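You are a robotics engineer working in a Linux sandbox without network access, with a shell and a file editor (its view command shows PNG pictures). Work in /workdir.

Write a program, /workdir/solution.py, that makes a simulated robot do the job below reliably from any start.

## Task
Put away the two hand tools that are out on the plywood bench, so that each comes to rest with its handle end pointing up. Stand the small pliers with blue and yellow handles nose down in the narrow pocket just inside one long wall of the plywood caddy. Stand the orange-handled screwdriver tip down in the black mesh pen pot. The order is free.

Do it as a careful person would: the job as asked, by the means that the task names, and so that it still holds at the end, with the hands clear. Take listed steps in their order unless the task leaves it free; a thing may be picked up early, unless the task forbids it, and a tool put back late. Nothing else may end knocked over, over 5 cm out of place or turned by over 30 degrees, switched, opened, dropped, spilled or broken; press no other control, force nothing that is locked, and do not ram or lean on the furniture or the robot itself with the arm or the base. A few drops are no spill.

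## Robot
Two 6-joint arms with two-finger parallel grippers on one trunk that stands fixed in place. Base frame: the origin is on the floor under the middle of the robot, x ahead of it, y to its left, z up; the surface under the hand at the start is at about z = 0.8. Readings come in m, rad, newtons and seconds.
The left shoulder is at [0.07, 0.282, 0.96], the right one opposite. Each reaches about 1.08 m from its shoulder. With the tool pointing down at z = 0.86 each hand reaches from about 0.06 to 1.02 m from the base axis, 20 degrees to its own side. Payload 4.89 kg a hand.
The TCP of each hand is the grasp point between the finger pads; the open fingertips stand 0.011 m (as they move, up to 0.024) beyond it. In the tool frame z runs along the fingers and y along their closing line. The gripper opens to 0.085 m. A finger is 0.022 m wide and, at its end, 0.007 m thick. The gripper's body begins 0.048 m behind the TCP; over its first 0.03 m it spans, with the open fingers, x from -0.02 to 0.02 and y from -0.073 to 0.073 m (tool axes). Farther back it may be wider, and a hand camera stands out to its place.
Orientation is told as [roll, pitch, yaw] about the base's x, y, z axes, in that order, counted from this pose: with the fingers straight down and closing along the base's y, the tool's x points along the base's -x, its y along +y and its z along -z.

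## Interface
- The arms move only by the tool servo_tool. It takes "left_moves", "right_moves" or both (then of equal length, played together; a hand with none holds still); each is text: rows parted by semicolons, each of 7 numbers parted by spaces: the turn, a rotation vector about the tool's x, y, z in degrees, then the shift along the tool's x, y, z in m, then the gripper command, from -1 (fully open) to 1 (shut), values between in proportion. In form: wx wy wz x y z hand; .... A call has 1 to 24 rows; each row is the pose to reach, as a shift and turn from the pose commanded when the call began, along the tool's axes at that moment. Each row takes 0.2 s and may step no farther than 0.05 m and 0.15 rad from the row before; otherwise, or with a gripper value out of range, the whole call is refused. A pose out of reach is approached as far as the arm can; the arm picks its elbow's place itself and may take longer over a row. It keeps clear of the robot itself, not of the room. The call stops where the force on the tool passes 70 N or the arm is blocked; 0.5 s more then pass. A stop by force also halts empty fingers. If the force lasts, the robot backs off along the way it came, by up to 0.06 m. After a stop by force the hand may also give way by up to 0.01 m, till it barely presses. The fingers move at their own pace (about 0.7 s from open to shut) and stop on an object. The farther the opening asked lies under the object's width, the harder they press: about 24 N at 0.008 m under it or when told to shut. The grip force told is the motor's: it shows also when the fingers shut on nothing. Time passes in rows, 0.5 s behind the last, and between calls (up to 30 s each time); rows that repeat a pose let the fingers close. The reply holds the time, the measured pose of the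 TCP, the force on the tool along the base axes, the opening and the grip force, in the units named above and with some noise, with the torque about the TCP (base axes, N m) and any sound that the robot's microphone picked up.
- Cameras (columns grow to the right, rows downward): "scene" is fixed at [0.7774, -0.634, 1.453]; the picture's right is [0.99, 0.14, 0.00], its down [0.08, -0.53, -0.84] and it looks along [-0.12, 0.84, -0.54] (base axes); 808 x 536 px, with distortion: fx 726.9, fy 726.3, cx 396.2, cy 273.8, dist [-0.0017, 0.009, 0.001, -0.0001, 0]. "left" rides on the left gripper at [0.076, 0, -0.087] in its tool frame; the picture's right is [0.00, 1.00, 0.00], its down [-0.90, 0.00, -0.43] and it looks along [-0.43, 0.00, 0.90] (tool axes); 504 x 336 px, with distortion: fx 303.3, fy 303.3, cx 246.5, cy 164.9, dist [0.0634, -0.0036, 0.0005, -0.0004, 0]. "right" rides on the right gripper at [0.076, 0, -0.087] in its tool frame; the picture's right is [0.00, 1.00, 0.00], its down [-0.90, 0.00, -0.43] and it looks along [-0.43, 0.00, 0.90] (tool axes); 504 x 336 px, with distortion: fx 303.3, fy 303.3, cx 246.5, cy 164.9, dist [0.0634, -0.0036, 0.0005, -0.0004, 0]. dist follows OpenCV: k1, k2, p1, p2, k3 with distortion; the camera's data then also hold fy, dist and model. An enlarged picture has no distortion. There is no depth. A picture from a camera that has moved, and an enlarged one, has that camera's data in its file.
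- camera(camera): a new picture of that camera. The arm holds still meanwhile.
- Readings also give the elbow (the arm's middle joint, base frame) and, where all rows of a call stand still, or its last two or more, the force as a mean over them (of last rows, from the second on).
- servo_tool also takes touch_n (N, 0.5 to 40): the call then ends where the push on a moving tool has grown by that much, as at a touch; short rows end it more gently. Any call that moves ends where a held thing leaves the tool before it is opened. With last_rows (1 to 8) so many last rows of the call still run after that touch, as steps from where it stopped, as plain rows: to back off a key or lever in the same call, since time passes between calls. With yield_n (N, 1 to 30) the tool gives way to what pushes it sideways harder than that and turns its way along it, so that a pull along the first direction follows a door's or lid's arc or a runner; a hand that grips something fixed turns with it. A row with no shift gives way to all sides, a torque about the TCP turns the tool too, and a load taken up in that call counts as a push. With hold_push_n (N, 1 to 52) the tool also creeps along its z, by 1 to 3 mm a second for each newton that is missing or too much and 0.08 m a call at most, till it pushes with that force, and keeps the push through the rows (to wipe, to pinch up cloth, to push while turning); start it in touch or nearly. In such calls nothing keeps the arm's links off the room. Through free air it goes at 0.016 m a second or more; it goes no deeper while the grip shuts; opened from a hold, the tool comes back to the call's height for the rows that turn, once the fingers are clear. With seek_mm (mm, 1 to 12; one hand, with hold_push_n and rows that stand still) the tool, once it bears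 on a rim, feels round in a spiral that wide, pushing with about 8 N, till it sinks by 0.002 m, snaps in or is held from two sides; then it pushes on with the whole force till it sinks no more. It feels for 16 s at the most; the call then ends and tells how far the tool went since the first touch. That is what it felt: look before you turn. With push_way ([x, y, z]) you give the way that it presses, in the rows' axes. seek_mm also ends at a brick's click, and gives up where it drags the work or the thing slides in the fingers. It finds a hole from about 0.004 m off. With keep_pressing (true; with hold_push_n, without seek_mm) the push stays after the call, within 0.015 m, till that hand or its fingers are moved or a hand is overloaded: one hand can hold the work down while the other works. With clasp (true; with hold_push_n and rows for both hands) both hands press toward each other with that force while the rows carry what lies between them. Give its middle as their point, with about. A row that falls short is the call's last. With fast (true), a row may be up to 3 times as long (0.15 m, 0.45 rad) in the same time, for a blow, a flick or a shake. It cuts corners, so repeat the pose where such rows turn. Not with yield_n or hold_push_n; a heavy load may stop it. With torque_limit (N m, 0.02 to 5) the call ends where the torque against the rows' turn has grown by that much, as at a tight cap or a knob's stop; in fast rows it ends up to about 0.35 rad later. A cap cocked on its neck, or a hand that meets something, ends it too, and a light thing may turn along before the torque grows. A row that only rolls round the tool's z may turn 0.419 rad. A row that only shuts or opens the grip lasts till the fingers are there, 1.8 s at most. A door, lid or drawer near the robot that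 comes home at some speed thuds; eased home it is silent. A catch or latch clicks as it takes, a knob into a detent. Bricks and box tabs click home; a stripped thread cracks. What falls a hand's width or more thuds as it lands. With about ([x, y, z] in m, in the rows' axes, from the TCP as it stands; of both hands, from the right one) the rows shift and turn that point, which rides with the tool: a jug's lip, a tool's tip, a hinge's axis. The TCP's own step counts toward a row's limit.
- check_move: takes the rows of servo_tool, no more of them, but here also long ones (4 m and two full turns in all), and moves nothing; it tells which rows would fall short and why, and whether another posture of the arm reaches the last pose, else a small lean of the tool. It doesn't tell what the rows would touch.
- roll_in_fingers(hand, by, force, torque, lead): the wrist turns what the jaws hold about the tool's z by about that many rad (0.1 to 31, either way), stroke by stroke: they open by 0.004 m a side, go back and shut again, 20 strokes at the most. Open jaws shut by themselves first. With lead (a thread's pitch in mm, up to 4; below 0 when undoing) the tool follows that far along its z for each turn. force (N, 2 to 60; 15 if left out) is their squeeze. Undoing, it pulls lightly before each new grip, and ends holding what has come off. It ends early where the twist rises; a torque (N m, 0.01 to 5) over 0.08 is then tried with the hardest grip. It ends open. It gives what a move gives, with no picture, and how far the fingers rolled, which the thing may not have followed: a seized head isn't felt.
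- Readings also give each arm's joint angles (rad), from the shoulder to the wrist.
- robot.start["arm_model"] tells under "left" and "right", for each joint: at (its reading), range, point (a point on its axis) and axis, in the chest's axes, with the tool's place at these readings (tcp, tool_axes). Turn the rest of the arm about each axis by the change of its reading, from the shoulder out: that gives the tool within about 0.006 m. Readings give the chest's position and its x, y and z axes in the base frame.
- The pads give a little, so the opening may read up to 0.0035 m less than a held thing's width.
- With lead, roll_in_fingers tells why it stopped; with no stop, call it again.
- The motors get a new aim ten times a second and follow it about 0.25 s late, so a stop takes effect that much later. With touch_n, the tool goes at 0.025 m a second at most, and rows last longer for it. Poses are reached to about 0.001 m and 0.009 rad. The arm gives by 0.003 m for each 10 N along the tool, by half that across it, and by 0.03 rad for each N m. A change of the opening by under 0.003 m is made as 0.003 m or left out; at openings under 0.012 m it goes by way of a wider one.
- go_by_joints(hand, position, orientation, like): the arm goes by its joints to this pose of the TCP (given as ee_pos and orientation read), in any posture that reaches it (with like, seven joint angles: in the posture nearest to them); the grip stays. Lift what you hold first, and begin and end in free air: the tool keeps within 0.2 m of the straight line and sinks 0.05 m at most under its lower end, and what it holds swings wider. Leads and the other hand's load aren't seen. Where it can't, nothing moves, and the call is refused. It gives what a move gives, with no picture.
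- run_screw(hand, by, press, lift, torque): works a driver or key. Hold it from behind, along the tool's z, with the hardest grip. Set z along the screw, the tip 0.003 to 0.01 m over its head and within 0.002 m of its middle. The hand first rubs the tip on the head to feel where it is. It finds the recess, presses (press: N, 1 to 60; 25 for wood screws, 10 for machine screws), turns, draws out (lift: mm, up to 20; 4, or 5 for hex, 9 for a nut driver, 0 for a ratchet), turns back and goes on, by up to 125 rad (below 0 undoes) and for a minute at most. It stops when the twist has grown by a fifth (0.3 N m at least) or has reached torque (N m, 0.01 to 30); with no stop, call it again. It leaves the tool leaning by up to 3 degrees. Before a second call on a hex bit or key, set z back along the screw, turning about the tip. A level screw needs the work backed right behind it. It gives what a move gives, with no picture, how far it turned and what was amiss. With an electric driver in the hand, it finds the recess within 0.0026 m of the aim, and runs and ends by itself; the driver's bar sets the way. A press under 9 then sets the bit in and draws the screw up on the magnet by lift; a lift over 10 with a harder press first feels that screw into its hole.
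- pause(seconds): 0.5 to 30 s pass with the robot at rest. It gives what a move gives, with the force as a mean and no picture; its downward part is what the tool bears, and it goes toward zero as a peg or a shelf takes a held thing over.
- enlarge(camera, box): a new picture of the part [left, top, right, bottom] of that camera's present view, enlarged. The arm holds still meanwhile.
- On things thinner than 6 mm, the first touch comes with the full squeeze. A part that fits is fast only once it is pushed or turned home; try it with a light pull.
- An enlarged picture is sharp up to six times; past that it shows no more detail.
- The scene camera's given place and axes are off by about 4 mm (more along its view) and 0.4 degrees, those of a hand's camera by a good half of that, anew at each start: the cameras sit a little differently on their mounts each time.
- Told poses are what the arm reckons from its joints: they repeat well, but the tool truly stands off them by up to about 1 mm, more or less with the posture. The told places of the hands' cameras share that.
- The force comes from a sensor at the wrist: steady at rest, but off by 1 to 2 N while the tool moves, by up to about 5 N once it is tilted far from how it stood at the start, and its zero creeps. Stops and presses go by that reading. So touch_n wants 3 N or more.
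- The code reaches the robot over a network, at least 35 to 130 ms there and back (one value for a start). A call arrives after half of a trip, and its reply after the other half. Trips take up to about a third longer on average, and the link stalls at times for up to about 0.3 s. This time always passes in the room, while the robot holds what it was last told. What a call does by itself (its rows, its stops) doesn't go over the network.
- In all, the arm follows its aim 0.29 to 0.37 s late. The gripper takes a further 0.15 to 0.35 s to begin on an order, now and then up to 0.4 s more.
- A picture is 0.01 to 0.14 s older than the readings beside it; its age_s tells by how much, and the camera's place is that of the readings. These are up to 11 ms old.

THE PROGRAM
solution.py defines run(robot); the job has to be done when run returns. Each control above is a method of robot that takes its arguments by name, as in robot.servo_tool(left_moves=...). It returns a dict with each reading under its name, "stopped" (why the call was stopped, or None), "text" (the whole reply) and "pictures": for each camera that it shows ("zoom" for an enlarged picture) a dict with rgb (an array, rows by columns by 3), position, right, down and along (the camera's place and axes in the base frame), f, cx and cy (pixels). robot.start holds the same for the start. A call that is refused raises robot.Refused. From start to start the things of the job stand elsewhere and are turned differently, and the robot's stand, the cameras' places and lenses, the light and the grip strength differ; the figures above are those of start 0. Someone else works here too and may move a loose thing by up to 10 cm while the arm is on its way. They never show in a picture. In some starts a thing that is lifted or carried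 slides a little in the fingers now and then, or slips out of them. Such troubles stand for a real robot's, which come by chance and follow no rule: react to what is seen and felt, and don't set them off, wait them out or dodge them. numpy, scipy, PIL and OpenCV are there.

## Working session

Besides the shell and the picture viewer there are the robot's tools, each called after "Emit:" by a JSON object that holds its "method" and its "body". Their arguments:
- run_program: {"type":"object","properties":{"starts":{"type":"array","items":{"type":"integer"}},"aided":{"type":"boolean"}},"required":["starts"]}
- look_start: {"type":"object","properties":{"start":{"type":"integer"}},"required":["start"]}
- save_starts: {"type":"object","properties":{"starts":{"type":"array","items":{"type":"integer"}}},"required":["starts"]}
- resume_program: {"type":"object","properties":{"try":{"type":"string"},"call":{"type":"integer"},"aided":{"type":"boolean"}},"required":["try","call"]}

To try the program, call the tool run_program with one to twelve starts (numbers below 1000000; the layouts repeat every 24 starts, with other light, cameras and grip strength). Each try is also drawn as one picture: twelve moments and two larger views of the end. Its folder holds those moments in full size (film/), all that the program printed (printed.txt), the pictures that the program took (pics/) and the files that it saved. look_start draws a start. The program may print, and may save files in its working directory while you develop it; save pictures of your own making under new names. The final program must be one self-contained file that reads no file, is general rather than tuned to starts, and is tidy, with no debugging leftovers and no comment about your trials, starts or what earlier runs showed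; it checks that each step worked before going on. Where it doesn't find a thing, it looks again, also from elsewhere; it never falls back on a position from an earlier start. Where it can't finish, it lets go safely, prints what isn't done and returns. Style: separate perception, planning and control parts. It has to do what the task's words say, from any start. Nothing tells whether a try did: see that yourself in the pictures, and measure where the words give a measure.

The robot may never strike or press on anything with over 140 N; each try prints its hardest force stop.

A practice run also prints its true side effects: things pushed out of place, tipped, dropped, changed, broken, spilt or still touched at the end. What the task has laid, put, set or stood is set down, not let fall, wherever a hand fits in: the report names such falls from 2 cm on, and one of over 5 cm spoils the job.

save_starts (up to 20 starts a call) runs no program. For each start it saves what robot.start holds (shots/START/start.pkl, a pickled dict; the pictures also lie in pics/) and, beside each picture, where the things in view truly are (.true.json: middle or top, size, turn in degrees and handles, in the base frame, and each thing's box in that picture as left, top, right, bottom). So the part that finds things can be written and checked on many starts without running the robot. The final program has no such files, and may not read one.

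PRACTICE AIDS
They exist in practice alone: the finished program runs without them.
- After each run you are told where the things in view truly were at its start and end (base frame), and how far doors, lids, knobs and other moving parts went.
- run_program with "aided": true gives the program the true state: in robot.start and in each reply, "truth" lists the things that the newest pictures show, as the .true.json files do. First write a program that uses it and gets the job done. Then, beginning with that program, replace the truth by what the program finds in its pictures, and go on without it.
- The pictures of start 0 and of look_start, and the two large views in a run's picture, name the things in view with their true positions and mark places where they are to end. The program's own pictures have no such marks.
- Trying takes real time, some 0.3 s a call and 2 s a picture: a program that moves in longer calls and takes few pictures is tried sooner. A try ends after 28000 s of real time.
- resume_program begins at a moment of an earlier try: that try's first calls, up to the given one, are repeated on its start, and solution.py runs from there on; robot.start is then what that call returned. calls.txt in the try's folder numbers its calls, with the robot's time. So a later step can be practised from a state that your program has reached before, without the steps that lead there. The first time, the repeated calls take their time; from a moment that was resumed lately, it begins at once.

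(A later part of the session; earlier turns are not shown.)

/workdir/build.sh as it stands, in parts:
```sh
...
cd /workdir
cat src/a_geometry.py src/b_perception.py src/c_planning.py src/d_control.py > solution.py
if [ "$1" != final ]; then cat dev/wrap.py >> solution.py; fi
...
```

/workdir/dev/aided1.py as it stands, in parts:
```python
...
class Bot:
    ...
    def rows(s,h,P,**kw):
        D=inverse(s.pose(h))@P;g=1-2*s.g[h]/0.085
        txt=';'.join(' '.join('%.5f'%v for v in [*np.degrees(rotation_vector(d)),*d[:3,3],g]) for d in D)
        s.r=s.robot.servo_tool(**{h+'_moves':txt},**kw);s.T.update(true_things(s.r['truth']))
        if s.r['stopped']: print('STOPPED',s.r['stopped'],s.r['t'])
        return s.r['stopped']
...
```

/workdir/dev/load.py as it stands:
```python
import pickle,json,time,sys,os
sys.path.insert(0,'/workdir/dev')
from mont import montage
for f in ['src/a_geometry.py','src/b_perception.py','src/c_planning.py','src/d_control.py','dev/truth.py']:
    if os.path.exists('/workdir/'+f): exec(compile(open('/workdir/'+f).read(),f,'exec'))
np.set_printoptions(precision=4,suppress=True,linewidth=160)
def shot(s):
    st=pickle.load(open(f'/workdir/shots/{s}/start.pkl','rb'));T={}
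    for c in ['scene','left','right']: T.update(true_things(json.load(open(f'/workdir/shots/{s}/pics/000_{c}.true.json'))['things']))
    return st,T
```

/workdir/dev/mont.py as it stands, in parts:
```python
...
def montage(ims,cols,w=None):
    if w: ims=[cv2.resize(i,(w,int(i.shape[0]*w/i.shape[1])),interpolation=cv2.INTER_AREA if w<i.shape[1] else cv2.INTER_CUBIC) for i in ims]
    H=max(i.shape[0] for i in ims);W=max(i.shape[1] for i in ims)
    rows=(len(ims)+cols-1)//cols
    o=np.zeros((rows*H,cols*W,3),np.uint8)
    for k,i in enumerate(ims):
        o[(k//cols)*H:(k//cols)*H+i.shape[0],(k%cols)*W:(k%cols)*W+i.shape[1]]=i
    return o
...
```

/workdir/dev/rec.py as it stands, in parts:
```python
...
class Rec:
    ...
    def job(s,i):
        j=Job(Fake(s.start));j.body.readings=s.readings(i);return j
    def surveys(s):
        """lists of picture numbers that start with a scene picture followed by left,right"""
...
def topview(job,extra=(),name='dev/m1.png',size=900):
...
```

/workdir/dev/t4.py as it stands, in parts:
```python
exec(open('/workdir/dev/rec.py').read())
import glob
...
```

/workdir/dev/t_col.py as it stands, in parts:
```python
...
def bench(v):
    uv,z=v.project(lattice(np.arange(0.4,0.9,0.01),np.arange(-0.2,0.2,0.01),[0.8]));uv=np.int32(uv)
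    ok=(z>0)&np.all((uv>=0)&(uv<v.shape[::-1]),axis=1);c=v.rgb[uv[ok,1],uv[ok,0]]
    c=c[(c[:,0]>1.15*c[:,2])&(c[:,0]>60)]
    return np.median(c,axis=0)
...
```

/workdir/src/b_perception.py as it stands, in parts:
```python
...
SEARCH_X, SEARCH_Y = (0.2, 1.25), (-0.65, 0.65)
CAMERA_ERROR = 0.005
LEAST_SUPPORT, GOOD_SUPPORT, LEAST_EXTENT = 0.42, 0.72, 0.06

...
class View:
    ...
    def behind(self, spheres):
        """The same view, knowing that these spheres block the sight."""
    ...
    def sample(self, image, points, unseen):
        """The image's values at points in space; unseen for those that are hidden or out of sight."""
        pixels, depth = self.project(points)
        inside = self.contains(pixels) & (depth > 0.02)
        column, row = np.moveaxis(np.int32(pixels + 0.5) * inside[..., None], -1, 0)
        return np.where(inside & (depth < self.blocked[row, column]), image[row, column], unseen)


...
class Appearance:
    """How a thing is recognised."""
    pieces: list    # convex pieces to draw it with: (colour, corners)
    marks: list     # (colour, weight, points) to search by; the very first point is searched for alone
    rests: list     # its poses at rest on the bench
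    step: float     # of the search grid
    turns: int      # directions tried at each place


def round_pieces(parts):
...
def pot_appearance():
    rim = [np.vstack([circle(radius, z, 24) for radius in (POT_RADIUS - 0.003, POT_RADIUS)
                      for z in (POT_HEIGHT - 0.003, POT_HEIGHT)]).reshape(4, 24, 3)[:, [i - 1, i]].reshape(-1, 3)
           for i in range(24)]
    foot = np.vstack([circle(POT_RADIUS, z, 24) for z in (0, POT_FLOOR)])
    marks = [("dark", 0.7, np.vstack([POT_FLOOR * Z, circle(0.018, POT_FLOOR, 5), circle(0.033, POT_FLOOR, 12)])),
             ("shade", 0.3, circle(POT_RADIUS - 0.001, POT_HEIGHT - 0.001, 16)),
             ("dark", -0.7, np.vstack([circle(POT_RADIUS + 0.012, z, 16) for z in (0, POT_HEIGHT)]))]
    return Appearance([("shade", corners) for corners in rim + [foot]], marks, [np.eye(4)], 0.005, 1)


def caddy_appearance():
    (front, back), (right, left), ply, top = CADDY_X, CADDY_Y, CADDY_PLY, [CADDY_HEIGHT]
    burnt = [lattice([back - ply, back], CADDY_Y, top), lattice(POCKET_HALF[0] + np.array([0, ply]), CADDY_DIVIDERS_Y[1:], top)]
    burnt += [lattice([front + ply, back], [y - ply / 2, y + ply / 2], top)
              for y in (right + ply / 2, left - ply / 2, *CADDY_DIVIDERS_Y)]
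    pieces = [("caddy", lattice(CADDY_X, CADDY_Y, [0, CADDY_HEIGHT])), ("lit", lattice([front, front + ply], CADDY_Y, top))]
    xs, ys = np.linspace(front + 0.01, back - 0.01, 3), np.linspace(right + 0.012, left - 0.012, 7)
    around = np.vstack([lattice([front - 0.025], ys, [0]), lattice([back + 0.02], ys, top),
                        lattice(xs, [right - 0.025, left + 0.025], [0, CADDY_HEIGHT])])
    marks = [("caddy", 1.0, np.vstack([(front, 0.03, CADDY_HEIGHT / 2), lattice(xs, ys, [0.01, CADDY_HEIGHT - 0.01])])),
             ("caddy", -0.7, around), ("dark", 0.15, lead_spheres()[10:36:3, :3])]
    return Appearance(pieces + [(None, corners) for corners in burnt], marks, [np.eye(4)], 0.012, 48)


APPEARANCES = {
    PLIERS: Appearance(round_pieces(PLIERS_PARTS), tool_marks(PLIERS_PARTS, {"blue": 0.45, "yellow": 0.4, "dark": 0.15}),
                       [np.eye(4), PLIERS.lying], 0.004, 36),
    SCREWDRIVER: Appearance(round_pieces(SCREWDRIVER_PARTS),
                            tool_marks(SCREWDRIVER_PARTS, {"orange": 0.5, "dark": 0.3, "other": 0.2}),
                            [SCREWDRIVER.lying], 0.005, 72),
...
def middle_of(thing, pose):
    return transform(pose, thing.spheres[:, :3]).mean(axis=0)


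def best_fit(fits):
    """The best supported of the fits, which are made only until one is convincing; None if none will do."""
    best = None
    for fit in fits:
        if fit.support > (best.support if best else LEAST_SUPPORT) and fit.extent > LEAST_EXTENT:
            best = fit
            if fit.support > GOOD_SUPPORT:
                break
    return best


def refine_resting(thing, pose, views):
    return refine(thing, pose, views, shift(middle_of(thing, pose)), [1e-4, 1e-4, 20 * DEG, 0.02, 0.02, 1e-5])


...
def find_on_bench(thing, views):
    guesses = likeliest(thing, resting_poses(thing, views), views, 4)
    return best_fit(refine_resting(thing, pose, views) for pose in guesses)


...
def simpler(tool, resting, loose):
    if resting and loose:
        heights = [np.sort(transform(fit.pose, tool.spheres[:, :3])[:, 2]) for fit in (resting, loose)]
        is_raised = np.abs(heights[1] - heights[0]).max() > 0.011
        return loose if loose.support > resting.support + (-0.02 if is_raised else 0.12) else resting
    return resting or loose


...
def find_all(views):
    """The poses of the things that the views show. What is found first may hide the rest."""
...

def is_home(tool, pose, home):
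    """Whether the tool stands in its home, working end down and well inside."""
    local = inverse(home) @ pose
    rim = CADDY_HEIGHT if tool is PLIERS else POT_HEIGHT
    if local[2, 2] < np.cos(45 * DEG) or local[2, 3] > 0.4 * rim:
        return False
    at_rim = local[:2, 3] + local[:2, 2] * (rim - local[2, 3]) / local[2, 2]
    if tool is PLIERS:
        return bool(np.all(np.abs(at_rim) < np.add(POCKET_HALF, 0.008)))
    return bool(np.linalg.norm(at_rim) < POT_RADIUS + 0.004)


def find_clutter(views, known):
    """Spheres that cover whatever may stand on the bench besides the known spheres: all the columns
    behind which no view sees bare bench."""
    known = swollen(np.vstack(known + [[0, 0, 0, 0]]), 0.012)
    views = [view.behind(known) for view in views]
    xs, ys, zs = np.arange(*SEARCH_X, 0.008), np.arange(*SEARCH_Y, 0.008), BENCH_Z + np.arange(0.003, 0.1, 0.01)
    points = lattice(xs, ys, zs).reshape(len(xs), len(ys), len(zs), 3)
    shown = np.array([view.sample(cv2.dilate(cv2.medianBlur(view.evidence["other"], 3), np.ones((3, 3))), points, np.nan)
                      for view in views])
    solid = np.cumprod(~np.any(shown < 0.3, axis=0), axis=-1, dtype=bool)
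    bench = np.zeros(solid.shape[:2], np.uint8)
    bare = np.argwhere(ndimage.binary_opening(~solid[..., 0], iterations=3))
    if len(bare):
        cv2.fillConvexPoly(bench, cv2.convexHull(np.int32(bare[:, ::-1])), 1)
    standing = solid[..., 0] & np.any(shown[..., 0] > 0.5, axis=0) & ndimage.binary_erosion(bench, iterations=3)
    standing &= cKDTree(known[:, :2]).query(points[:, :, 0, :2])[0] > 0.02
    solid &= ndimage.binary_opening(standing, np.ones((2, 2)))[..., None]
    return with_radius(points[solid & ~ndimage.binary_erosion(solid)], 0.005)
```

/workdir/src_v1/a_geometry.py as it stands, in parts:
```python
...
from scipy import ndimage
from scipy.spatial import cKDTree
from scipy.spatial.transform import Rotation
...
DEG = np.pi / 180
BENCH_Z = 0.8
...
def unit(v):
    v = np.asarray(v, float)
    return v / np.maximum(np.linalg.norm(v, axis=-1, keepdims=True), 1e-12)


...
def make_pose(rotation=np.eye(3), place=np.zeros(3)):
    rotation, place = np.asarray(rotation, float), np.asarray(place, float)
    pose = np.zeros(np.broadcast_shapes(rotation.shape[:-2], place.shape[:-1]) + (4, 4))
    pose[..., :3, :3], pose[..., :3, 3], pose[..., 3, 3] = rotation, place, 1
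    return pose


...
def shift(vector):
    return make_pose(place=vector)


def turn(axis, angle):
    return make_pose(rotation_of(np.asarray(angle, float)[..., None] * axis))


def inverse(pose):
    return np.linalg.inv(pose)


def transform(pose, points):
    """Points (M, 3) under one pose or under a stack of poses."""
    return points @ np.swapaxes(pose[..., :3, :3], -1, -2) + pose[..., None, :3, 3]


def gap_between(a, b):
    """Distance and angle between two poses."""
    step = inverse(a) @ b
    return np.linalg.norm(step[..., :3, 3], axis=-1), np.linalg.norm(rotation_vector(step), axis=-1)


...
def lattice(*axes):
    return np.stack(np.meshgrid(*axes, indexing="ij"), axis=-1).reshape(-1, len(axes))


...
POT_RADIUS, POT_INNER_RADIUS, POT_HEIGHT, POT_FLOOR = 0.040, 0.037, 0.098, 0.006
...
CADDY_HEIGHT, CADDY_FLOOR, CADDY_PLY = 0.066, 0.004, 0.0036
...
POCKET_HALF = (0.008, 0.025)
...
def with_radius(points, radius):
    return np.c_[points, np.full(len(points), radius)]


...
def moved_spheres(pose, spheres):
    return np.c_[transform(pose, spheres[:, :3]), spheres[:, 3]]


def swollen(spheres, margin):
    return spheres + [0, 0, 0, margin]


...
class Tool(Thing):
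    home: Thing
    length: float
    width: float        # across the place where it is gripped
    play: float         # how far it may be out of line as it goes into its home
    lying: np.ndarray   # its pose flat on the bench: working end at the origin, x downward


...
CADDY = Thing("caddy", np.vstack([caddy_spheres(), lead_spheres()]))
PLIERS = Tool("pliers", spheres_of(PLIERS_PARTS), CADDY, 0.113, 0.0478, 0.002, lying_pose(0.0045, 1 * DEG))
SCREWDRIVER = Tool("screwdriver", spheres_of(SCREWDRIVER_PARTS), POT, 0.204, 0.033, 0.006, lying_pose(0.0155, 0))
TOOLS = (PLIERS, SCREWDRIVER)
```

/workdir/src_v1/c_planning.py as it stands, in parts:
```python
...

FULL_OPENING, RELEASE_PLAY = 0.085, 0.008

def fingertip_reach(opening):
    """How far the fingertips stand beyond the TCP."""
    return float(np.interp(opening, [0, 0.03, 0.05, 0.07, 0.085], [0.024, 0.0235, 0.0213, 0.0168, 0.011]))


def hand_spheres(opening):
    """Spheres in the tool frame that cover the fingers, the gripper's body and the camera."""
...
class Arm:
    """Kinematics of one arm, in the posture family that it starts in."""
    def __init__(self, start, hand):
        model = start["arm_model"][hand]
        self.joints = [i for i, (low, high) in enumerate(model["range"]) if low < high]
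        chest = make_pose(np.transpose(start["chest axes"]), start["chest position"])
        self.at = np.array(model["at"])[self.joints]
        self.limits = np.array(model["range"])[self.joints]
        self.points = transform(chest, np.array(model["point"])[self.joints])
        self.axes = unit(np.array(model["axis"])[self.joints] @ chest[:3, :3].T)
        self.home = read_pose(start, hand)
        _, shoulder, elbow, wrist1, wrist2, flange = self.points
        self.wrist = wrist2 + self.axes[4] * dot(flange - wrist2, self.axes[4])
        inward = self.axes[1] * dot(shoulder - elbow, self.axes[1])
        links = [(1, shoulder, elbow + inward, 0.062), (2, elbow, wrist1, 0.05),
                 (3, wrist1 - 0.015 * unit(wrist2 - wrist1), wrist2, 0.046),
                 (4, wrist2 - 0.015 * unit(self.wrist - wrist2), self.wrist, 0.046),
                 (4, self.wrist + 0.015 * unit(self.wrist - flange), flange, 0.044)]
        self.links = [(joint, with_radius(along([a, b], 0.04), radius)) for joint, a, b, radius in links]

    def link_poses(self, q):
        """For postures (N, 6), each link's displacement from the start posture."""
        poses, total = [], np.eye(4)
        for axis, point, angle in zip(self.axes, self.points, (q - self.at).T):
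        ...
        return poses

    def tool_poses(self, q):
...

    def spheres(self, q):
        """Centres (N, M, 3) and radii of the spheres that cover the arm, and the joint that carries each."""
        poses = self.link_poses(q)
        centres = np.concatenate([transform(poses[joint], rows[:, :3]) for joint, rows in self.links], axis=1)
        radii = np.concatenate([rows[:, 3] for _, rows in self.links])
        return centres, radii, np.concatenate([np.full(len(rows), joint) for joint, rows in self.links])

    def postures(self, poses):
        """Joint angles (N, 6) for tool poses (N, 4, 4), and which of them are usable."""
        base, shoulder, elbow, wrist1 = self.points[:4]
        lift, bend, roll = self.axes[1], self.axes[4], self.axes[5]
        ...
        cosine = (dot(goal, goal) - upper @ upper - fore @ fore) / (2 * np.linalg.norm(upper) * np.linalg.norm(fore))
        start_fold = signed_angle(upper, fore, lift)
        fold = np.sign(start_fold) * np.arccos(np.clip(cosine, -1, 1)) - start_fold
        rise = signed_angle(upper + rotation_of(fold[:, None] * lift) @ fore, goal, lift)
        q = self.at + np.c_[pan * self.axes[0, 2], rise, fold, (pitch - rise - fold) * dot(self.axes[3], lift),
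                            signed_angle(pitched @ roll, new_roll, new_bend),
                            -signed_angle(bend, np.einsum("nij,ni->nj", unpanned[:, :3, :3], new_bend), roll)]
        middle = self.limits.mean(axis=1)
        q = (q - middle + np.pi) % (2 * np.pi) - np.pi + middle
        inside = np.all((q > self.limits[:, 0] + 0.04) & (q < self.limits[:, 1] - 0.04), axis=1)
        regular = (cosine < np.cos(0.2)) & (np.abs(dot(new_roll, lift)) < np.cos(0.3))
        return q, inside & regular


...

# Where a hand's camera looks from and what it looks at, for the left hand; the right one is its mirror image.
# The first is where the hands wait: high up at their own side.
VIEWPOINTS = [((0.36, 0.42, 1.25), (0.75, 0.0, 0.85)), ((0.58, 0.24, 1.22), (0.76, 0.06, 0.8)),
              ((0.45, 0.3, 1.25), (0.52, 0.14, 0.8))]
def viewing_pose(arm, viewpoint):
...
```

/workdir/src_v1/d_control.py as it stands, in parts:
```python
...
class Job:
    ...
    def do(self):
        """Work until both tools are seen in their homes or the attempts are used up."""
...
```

```bash
cd /workdir && python - <<'E'
import re
p='src/b_perception.py';s=open(p).read()
s=s.replace('''LEAST_SUPPORT, GOOD_SUPPORT, LEAST_EXTENT = 0.42, 0.72, 0.06''','''LEAST_SUPPORT, GOOD_SUPPORT, LEAST_EXTENT = 0.42, 0.72, 0.06''')
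s=s.replace('''def best_fit(fits):
    """The best supported of the fits, which are made only until one is convincing; None if none will do."""
    best = None
    for fit in fits:
        if fit.support > (best.support if best else LEAST_SUPPORT) and fit.extent > LEAST_EXTENT:''','''def best_fit(fits, least_support=LEAST_SUPPORT):
    """The best supported of the fits, which are made only until one is convincing; None if none will do."""
    best = None
    for fit in fits:
        if fit.support > (best.support if best else least_support) and fit.extent > LEAST_EXTENT:''')
s=s.replace('''    return best_fit(refine_resting(thing, pose, views) for pose in guesses)
''','''    return best_fit((refine_resting(thing, pose, views) for pose in guesses), APPEARANCES[thing].least_support)
''')
s=s.replace('''    turns: int      # directions tried at each place
''','''    turns: int      # directions tried at each place
    least_support: float = LEAST_SUPPORT
''')
s=s.replace("marks, [np.eye(4)], 0.012, 48)","marks, [np.eye(4)], 0.012, 48, 0.33)")
s=s.replace("marks, [np.eye(4)], 0.005, 1)","marks, [np.eye(4)], 0.005, 1, 0.38)")
s=s.replace('''        heights = [np.sort(transform(fit.pose, tool.spheres[:, :3])[:, 2]) for fit in (resting, loose)]
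        is_raised = np.abs(heights[1] - heights[0]).max() > 0.011
''','''        heights = [np.sort(transform(fit.pose, tool.spheres[:, :3])[:, 2]) for fit in (resting, loose)]
        is_raised = (heights[1] - heights[0]).max() > 0.008
''')
i=s.index('def is_home(')
s=s[:i]+'''def is_home(tool, pose, home):
    """Whether the tool stands in its home, working end down on the floor there."""
    local = inverse(home) @ pose
    rim = CADDY_HEIGHT if tool is PLIERS else POT_HEIGHT
    if local[2, 2] < np.cos(GREATEST_LEAN) or local[2, 3] > 0.4 * rim:
        return False
    at_rim = local[:2, 3] + local[:2, 2] * (rim - local[2, 3]) / local[2, 2]
    if tool is PLIERS:
        return bool(np.all(np.abs(at_rim) < np.add(POCKET_HALF, 0.008)))
    return bool(np.linalg.norm(at_rim) < POT_RADIUS + 0.008)


class BenchMap:
    """Where the bench is bare, and spheres that cover the clutter: all the columns behind which no view
    sees bare bench. Broad patches are taken for flat things, such as sheets and lids."""

    CELL, BROAD = 0.008, 17

    def __init__(self, views, poses):
        xs, ys = np.arange(*SEARCH_X, self.CELL), np.arange(*SEARCH_Y, self.CELL)
        points = lattice(xs, ys, BENCH_Z + np.arange(0.003, 0.1, 0.01)).reshape(len(xs), len(ys), -1, 3)
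        known, taken = np.zeros((2, len(xs), len(ys)), bool)
        for thing, pose in poses.items():
            spheres = moved_spheres(pose, thing.spheres)
            views = [view.behind(swollen(spheres, 0.012)) for view in views]
            near = cKDTree(spheres[:, :2]).query(points[:, :, 0, :2], distance_upper_bound=0.02)[0] < 1
            known, taken = known | near, taken | near & (thing not in TOOLS)
        shown = np.array([view.sample(cv2.dilate(cv2.medianBlur(view.evidence["other"], 3), np.ones((3, 3))), points, np.nan)
                          for view in views])
        solid = np.cumprod(~np.any(shown < 0.3, axis=0), axis=-1, dtype=bool)
        top = np.zeros(known.shape, np.uint8)
        wood = np.argwhere(ndimage.binary_opening(~solid[..., 0], iterations=3))
        if len(wood):
            cv2.fillConvexPoly(top, cv2.convexHull(np.int32(wood[:, ::-1])), 1)
        covered = ndimage.binary_opening(solid[..., 0] & np.any(shown[..., 0] > 0.5, axis=0) & ~known, np.ones((2, 2)))
        flat = ndimage.binary_dilation(ndimage.binary_opening(covered, np.ones((self.BROAD, self.BROAD))), iterations=3)
        solid &= (covered & ~flat & ndimage.binary_erosion(top, iterations=3))[..., None]
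        self.clutter = with_radius(points[solid & ~ndimage.binary_erosion(solid)], 0.005)
        bare = (top > 0) & ~covered & ~taken
        self.rooms = self.CELL * (ndimage.distance_transform_edt(bare) - ndimage.distance_transform_edt(~bare))

    def room(self, points):
        """How far the bench is bare round the places under the points; below 0 where it is not."""
        cells = (points[..., :2] - [SEARCH_X[0], SEARCH_Y[0]]) / self.CELL
        return ndimage.map_coordinates(self.rooms, np.moveaxis(cells, -1, 0), order=1, mode="nearest")
'''
s=s.replace("CAMERA_ERROR = 0.005\n","CAMERA_ERROR, GREATEST_LEAN = 0.005, 35 * DEG\n")
open(p,'w').write(s)
E
cat > dev/t5.py <<'E'
exec(open('/workdir/dev/rec.py').read())
ims=[]
for d in sys.argv[1:]:
    name,k=d.split(':');r=Rec(name);S=r.surveys();L=S[int(k)][:5];V=[r.view(i) for i in L]
    j=r.job(L[-1]);j.poses=find_all(V);t=time.time();b=BenchMap([v for v in V if v.cam!='scene'],j.poses);j.clutter=b.clutter;print(time.time()-t)
    pickle.dump(({t.name:p for t,p in j.poses.items()},b.__dict__,L[-1]),open(f'/workdir/dev/states/{name}_{k}.pkl','wb'))
    im=topview(j,name=None,size=450)
    k_=450/1.1;yy,xx=np.mgrid[:450,:450];P=np.dstack([1.25-yy/k_,0.55-xx/k_]);room=b.room(P)
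    im=np.where((im==255).all(-1,keepdims=True),np.uint8(np.where(room<0,150,200+np.clip(room/0.12,0,1)*55))[...,None],im).copy()
    cv2.putText(im,d,(4,14),0,0.45,(0,0,255),1);ims.append(im)
cv2.imwrite('/workdir/dev/m1.png',montage(ims,3))
E
mkdir -p dev/states && python dev/t5.py 009_start24:0 009_start25:-1 009_start39:-1 009_start45:-1 009_start29:-1 009_start43:0
```

```text
0.1669478416442871
0.19614267349243164
0.18875837326049805
0.2036736011505127
0.19588971138000488
0.18929791450500488
```

View /workdir/dev/m1.png

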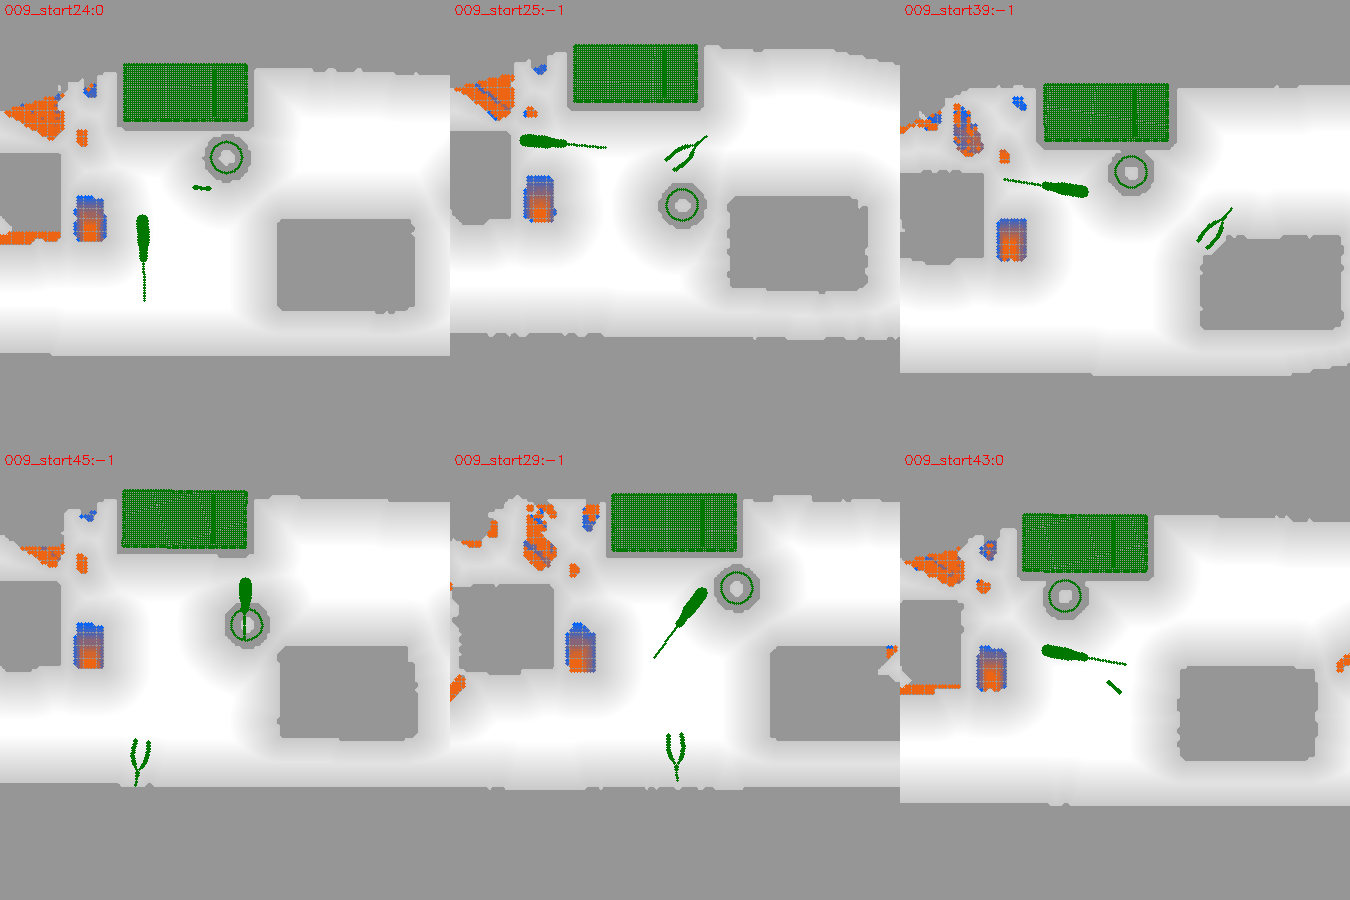

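```bash
cd /workdir && python - <<'E'
p='src/c_planning.py';s=open(p).read()
s=s.replace("FULL_OPENING, RELEASE_PLAY = 0.085, 0.008","FULL_OPENING = 0.085")
s=s.replace('''        self.limits = np.array(model["range"])[self.joints]
''','''        self.limits = np.array(model["range"])[self.joints] + [0.015, -0.015]
        self.limits[2, 0], self.limits[4] = 0.1, (0.5, 2.64)    # neither a stretched elbow nor a folded wrist
''')
s=s.replace('''    def spheres(self, q):
        """Centres (N, M, 3) and radii of the spheres that cover the arm, and the joint that carries each."""
        poses = self.link_poses(q)
        centres = np.concatenate([transform(poses[joint], rows[:, :3]) for joint, rows in self.links], axis=1)
        radii = np.concatenate([rows[:, 3] for _, rows in self.links])
        return centres, radii, np.concatenate([np.full(len(rows), joint) for joint, rows in self.links])

    def postures(self, poses):
        """Joint angles (N, 6) for tool poses (N, 4, 4), and which of them are usable."""
''','''    def spheres(self, q, carried):
        """Centres (N, M, 3) and radii of the spheres that cover the arm and of those that its tool frame
        carries, and the joint that moves each."""
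        poses, links = self.link_poses(q), self.links + [(5, moved_spheres(self.home, carried))]
        centres = np.concatenate([transform(poses[joint], rows[:, :3]) for joint, rows in links], axis=1)
        radii = np.concatenate([rows[:, 3] for _, rows in links])
        return centres, radii, np.concatenate([np.full(len(rows), joint) for joint, rows in links])

    def slack(self, q):
        """How far each joint is from the ends of its range; below 0 for a pose out of reach."""
        return np.minimum(q - self.limits[:, 0], self.limits[:, 1] - q)

    def postures(self, poses):
        """Joint angles (N, 6) for tool poses (N, 4, 4)."""
''')
i=s.index("        q = (q - middle + np.pi)");j=s.index("# Where a hand's camera looks from")
s=s[:i]+'''        return (q - middle + np.pi) % (2 * np.pi) - np.pi + middle


class Space:
    """What one arm has to keep clear of: the bench, the wall with its shelf, things, and the rest of the robot."""

    FAR = 0.03
    FLAT_THINGS, WALL_FITTINGS, STAND_FRONT = 0.015, 0.03, 0.2
    SHELF_DEPTH, SHELF_END, SHELF_Z = 0.25, 0.2, 1.22

    def __init__(self, arm, obstacles, wall, bench):
        """obstacles: arrays of spheres. wall: a pose on the wall's face behind the pocket, with x into the wall."""
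        self.arm, self.wall, self.bench = arm, wall, bench
        self.obstacles = [(cKDTree(s[:, :3]), s[:, 3]) for s in obstacles if len(s)]

    def beside(self, spheres):
        """The same space with one more obstacle."""
        space = Space(self.arm, [spheres], self.wall, self.bench)
        space.obstacles += self.obstacles
        return space

    def distance(self, centres, radii):
        """Free distance, FAR at the most, round each of the spheres (N, M, 3), apart from the bench."""
        radii = np.broadcast_to(radii, centres.shape[:2])
        into_wall, along_wall, _ = np.moveaxis(transform(inverse(self.wall), centres), -1, 0)
        shelf = np.maximum.reduce([-into_wall - self.SHELF_DEPTH, self.SHELF_END - along_wall, self.SHELF_Z - centres[..., 2]])
        stand = np.maximum(centres[..., 0] - self.STAND_FRONT, centres[..., 2] - BENCH_Z)
        free = np.minimum(np.minimum.reduce([-into_wall - self.WALL_FITTINGS, shelf, stand]) - radii, self.FAR)
        for tree, sizes in self.obstacles:
            reach = radii + sizes.max() + self.FAR
            near = np.all((centres > tree.mins - reach[..., None]) & (centres < tree.maxes + reach[..., None]), axis=-1)
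            if near.any():
                apart, nearest = tree.query(centres[near], distance_upper_bound=reach[near].max())
                free[near] = np.minimum(free[near], apart - radii[near] - np.r_[sizes, 0][nearest])
        return free

    def gaps(self, q, carried, landing=False):
        """Free distance round each sphere of the arm and of what it carries, for postures (N, 6).
        When landing, the fingers and their load are meant to come down to the bench."""
        centres, radii, joint = self.arm.spheres(q, carried)
        bulky, inner = radii > 0.02, joint <= 2
        above = centres[..., 2] - radii - BENCH_Z
        above = np.where(bulky, above - self.FLAT_THINGS, 3 * above + 0.015 if landing else above)
        outer = bulky & (joint == 5)
        own = np.linalg.norm(centres[:, outer, None] - centres[:, None, inner], axis=-1) - radii[outer, None] - radii[inner]
        return np.hstack([np.minimum(self.distance(centres, radii), above), own.min(axis=2) - 0.015])

    def clearance(self, poses, carried):
        """Least free distance at each of the tool poses (..., 4, 4) of a landing; -inf where out of reach."""
        q = self.arm.postures(poses.reshape(-1, 4, 4))
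        usable = self.arm.slack(q).min(axis=1) > 0
        free = np.full(len(q), -np.inf)
        if usable.any():
            free[usable] = self.gaps(q[usable], carried, landing=True).min(axis=1)
        return free.reshape(poses.shape[:-2])

    def path_clearance(self, paths, carried):
        """Least free distance along short paths (..., N, 4, 4); -inf where the joints would have to jump."""
        q = self.arm.postures(paths.reshape(-1, 4, 4)).reshape(paths.shape[:-2] + (6,))
        return np.where(np.ptp(q, axis=-2).max(axis=-1) < 1.5, self.clearance(paths, carried).min(axis=-1), -np.inf)


def loaded_hand(tool, held):
    return np.vstack([hand_spheres(tool.width), moved_spheres(held, tool.spheres[::3])])


def plan_route(space, a, b, carried, load=None):
    """A path of tool poses from a to b, and whether it is clear. A line of postures is bent away from the
    obstacles and, for the point load in the tool frame, kept low over the bare bench."""
    arm, knots, levers = space.arm, 8, np.array([0.7, 0.7, 0.5, 0.3, 0.3, 0.15])
    ends = arm.postures(np.array([a, b]))
    low, high = np.tile(arm.limits.T + [[0.02], [-0.02]], knots - 2)
    coarse, fine = (np.maximum(1 - np.abs(np.linspace(0, knots - 1, count)[:, None] - np.arange(knots)), 0) for count in (29, 113))
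    steps = levers.tolist() * (knots - 1) * np.kron(np.diff(np.eye(knots), axis=0), np.eye(6)).T

    def corners(inner):
        return np.vstack([ends[0], inner.reshape(-1, 6), ends[1]])

    def troubles(q):
        found = [12 * np.linalg.norm(np.maximum(space.FAR - space.gaps(q, carried), 0), axis=1)]
        if load is not None:
            place = transform(arm.tool_poses(q), load[None])[:, 0]
            found += [0.5 * (place[:, 2] - BENCH_Z), np.maximum(0.14 - space.bench.room(place), 0)]
        return np.array(found)

    def residuals(inner):
        return np.r_[troubles(coarse @ corners(inner)).ravel(), corners(inner).ravel() @ steps]

    def slopes(inner):
        q = coarse @ corners(inner) + 1e-3 * np.eye(7, 6)[:, None]
        found = troubles(q.reshape(-1, 6)).reshape(-1, 7, len(coarse))
        rates = np.einsum("cjn,nk->cnkj", (found[:, :6] - found[:, 6:]) / 1e-3, coarse[:, 1:-1])
        return np.vstack([rates.reshape(-1, len(inner)), steps[6:-6].T])

    best, least, share = None, np.inf, np.linspace(0, 1, knots)[1:-1, None]
    line = arm.tool_poses((1 - share) * ends[0] + share * ends[1])
    for rise in (0.04, 0.12, 0.22):
        guess = np.clip(arm.postures(shift(rise * np.sqrt(np.sin(np.pi * share)) * Z) @ line).ravel(), low + 1e-3, high - 1e-3)
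        q = fine @ corners(least_squares(residuals, guess, slopes, (low, high), ftol=0.003, max_nfev=25).x)
        path, free = arm.tool_poses(q), space.gaps(q, carried).min(axis=1)
        gone = np.r_[0, np.cumsum(gap_between(path[:-1], path[1:])[0])]
        needed = np.minimum(np.minimum(free[0] + 0.15 * gone, free[-1] + 0.15 * (gone[-1] - gone)) - 0.003, 0.008)
        if np.max(needed - free) < least:
            best, least = path, np.max(needed - free)
        if least <= 0:
            break
    return best, least <= 0


def is_upright(pose):
    return pose[2, 2] > 0.5


@dataclass
class Grip:
    """A way to hold a tool: the fingers close across it, at a slant to its length."""
    in_tool: np.ndarray     # the hand's pose in the tool's frame
    opening: float          # on the way in
    penalty: float


def make_grip(tool, pose, slant, height, camera_on_top, play, penalty):
    """slant is the angle between the fingers and the tool's length, height the grip's distance from its working end."""
    finger = np.array([np.sin(slant), 0, -np.cos(slant)])
    side = np.array([np.cos(slant), 0, np.sin(slant)]) * (1 if camera_on_top else -1)
    bite = 0.009 if tool is PLIERS else 0.012
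    if not is_upright(pose):
        bite = min(bite, (tool.depth - 0.011 * abs(np.cos(slant))) / np.sin(slant))
    place = height * Z + (bite - fingertip_reach(tool.width)) * finger
    return Grip(make_pose(np.c_[side, np.cross(finger, side), finger], place), tool.width + play, penalty)


def grips(tool, pose):
    if tool is SCREWDRIVER:
        options = [(slant, height, on_top, abs(slant - 65) / 30 + abs(height - 0.15) * 60 + (0 if on_top else 1.5))
                   for slant in range(45, 110, 10) for height in (0.14, 0.155, 0.17) for on_top in (True, False)]
    elif is_upright(pose):
        options = [(slant, 0.094, True, abs(slant - 42) / 25) for slant in range(22, 75, 4)]
    else:
        options = [(slant, 0.09, True, abs(slant - 60) / 20) for slant in range(40, 125, 5)]
    return [make_grip(tool, pose, slant * DEG, height, on_top, play, penalty + 60 * (0.025 - play))
            for slant, height, on_top, penalty in options for play in (0.025, 0.013)]


def like_poses(tool, pose):
    """The poses that look like this one, with x toward the sides that the fingers may point to."""
    downward = pose @ turn(Z, np.arctan2(-pose[2, 1], -pose[2, 0])) if tool is SCREWDRIVER else pose
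    count = 2 if tool is PLIERS else 12
    poses = downward @ turn(Z, np.arange(count) * 2 * np.pi / count)
    return poses if is_upright(pose) else poses[[poses[:, 2, 0].argmin()]]


def pick_poses(pose, grip):
    """The hand before the tool, half way, on it, and having lifted it."""
    on = pose @ grip.in_tool
    away = unit(-on[:3, 2] + (0 if is_upright(pose) else 1) * Z)
    return shift([0.055 * away, 0.025 * away, 0 * away, 0.03 * Z]) @ on


def pick_clearance(space, tool, pose, grip):
    poses = pick_poses(pose, grip)
    return min(space.path_clearance(poses, hand_spheres(grip.opening)), space.clearance(poses[2], hand_spheres(tool.width)) + 0.002)


@dataclass
class Targets:
    """The poses at which a tool may be set down."""
    poses: np.ndarray
    penalties: np.ndarray
    heights: tuple      # above them: where the tool hangs clear, where it is looked at last, and where the search for the floor ends


def seats(tool, home):
    """The tool as it stands in its home."""
    if tool is PLIERS:
        # They lean a little along the pocket, away from the coiled lead.
        yaws = np.array([0, -3, 3]) * DEG
        poses = home @ shift([0, -0.003, CADDY_FLOOR]) @ turn(Z, yaws) @ turn(X, -5 * DEG)
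        return Targets(poses, 30 * np.abs(yaws), (CADDY_HEIGHT + 0.01, 0.018, -0.007))
    # The top-heavy screwdriver stays steep only if it already bears on the rim when it is let go.
    lean, overlap = LEAN, OVERLAP
    foot = POT_INNER_RADIUS - 0.003 + overlap - (POT_HEIGHT - POT_FLOOR) * np.tan(lean)
    poses = shift(home[:3, 3]) @ turn(Z, np.arange(-180, 180, 12) * DEG) @ shift([foot, 0, POT_FLOOR]) @ turn(Y, lean)
    return Targets(poses, np.zeros(len(poses)), (POT_HEIGHT + 0.015, 0.04, -0.015))


LEAN, OVERLAP = 12 * DEG, 0.005


def spare_places(tool, bench):
    """The tool lying just above a bare part of the bench and pointing away from the robot, as is best for taking it."""
    places = lattice(np.arange(0.5, 0.85, 0.07), np.arange(-0.21, 0.22, 0.07), [BENCH_Z + 0.012])
    lying = turn(Z, np.pi + np.array([-60, -30, 30, 60]) * DEG) @ tool.lying @ shift(-tool.length / 2 * Z)
    poses = (shift(places)[:, None] @ lying).reshape(-1, 4, 4)
    room = bench.room(transform(poses, tool.spheres[::5, :3])).min(axis=1)
    roomiest = np.argsort(-room)[:30]
    return Targets(poses[roomiest], 30 * np.maximum(0.1 - room[roomiest], 0), (0.03, 0.03, -0.03))


def drawn_back(tool, on):
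    """The hand when it has let go of the tool at the poses on."""
    return shift(0.05 * unit((0.3 if tool is PLIERS else 0) * Z - on[..., :3, 2])) @ on


def crowding(free):
    return np.where(free < 0, np.inf, 150 * np.maximum(0.015 - free, 0))


def strain(arm, poses):
    """A penalty for postures near the end of the arm's reach or of its joints' ranges."""
    slack = arm.slack(arm.postures(poses))
    return 3 * np.maximum(0.35 - slack[:, 2], 0) + 3 * np.maximum(0.25 - slack.min(axis=1), 0) + np.maximum(0.8 - slack[:, 4], 0)


def entries(held, targets):
    return shift(targets.heights[0] * Z) @ targets.poses @ inverse(held)


def place_costs(space, tool, held, targets):
    """For each target, the cost of lowering the tool to it and of letting go."""
    above, on = entries(held, targets), targets.poses @ inverse(held)
    paths = np.stack([above, (above + on) / 2, on, drawn_back(tool, on)], axis=1)
    free = np.minimum(space.path_clearance(paths, hand_spheres(tool.width + tool.release)) + 0.002,
                      space.clearance(above, loaded_hand(tool, held)))
    return crowding(free) + strain(space.arm, above) + targets.penalties


def travel_costs(arm, start, goals):
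    return 0.4 * np.abs(arm.postures(goals) - arm.postures(start[None])).max(axis=1)


def plan_carry(space, start, tool, held, targets):
    """The number of the best target for a held tool and the path to above it, or (None, None)."""
    above = entries(held, targets)
    costs = place_costs(space, tool, held, targets) + travel_costs(space.arm, start, above)
    for number in np.argsort(costs)[:min(4, np.isfinite(costs).sum())]:
        path, is_clear = plan_route(space, start, above[number], loaded_hand(tool, held), middle_of(tool, held))
        if is_clear:
            return number, path
    return None, None


@dataclass
class Pick:
    hand: str
    pose: np.ndarray    # of the tool, in the one of its like-looking poses that the grip refers to
    grip: Grip
    cost: float
    route: np.ndarray = None

    def is_like(self, other):
        distance, angle = gap_between(self.pose @ self.grip.in_tool, other.pose @ other.grip.in_tool)
        return self.hand == other.hand and distance < 0.012 and angle < 8 * DEG


def plan_pick(spaces, starts, tool, pose, targets, tried):
    """The best hand and grip to take the tool with and bring it to one of the targets, or None.
    Picks like those already tried come last."""
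    picks = []
    for (hand, space), grip in itertools.product(spaces.items(), grips(tool, pose)):
        held, onward = inverse(grip.in_tool), None
        for variant in like_poses(tool, pose):
            free, poses = pick_clearance(space, tool, variant, grip), pick_poses(variant, grip)
            if free > 0.001:
                onward = place_costs(space, tool, held, targets) if onward is None else onward
                going = np.min(onward + travel_costs(space.arm, poses[-1], entries(held, targets)))
                pick = Pick(hand, variant, grip, going + grip.penalty + crowding(free) + strain(space.arm, poses).max())
                pick.cost += 3 * sum(map(pick.is_like, tried))
                picks += [pick] if np.isfinite(pick.cost) else []
    for pick in sorted(picks, key=lambda pick: pick.cost)[:6]:
        space = spaces[pick.hand].beside(moved_spheres(pose, tool.spheres))
        pick.route, is_clear = plan_route(space, starts[pick.hand], pick_poses(pick.pose, pick.grip)[0], hand_spheres(pick.grip.opening))
        if is_clear:
            return pick
    return None


'''+s[j:]
open(p,'w').write(s)

p='src/a_geometry.py';s=open(p).read()
s=s.replace("from scipy.spatial import cKDTree","from scipy.optimize import least_squares\nfrom scipy.spatial import cKDTree")
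s=s.replace('''    play: float         # how far it may be out of line as it goes into its home
''','''    depth: float        # how far the fingertips may reach under its middle as it lies
    play: float         # how far it may be out of line as it goes into its home
    release: float      # by how much the fingers open to let go of it
''')
s=s.replace("0.113, 0.0478, 0.002, lying","0.113, 0.0478, 0.0048, 0.002, 0.008, lying").replace("0.204, 0.033, 0.006, lying","0.204, 0.033, 0.0125, 0.005, 0.016, lying")
open(p,'w').write(s)
E
python - <<'E'
exec(open('/workdir/dev/load.py').read())
st,T=shot(0);a=Arm(st,'left')
for v in VIEWPOINTS:
    P=viewing_pose(a,v);print(P[:3].round(3),a.postures(P[None]))
E
```

```text
[[-0.592  0.733  0.336  0.434]
 [ 0.637  0.68  -0.362  0.34 ]
 [-0.494  0.    -0.87   1.212]] [[-0.502  -0.5475  1.8981  1.4884  1.0713 -1.2893]]
[[-0.96   0.276 -0.052  0.648]
 [ 0.28   0.921 -0.273  0.195]
 [-0.028 -0.276 -0.961  1.139]] [[ 0.0411  0.2736  1.2818  1.5138  1.2927 -0.2522]]
[[-0.918  0.282 -0.277  0.496]
 [ 0.343  0.917 -0.204  0.256]
 [ 0.197 -0.282 -0.939  1.153]] [[-0.0392  0.0253  1.4823  1.213   1.3771 -0.3966]]
```

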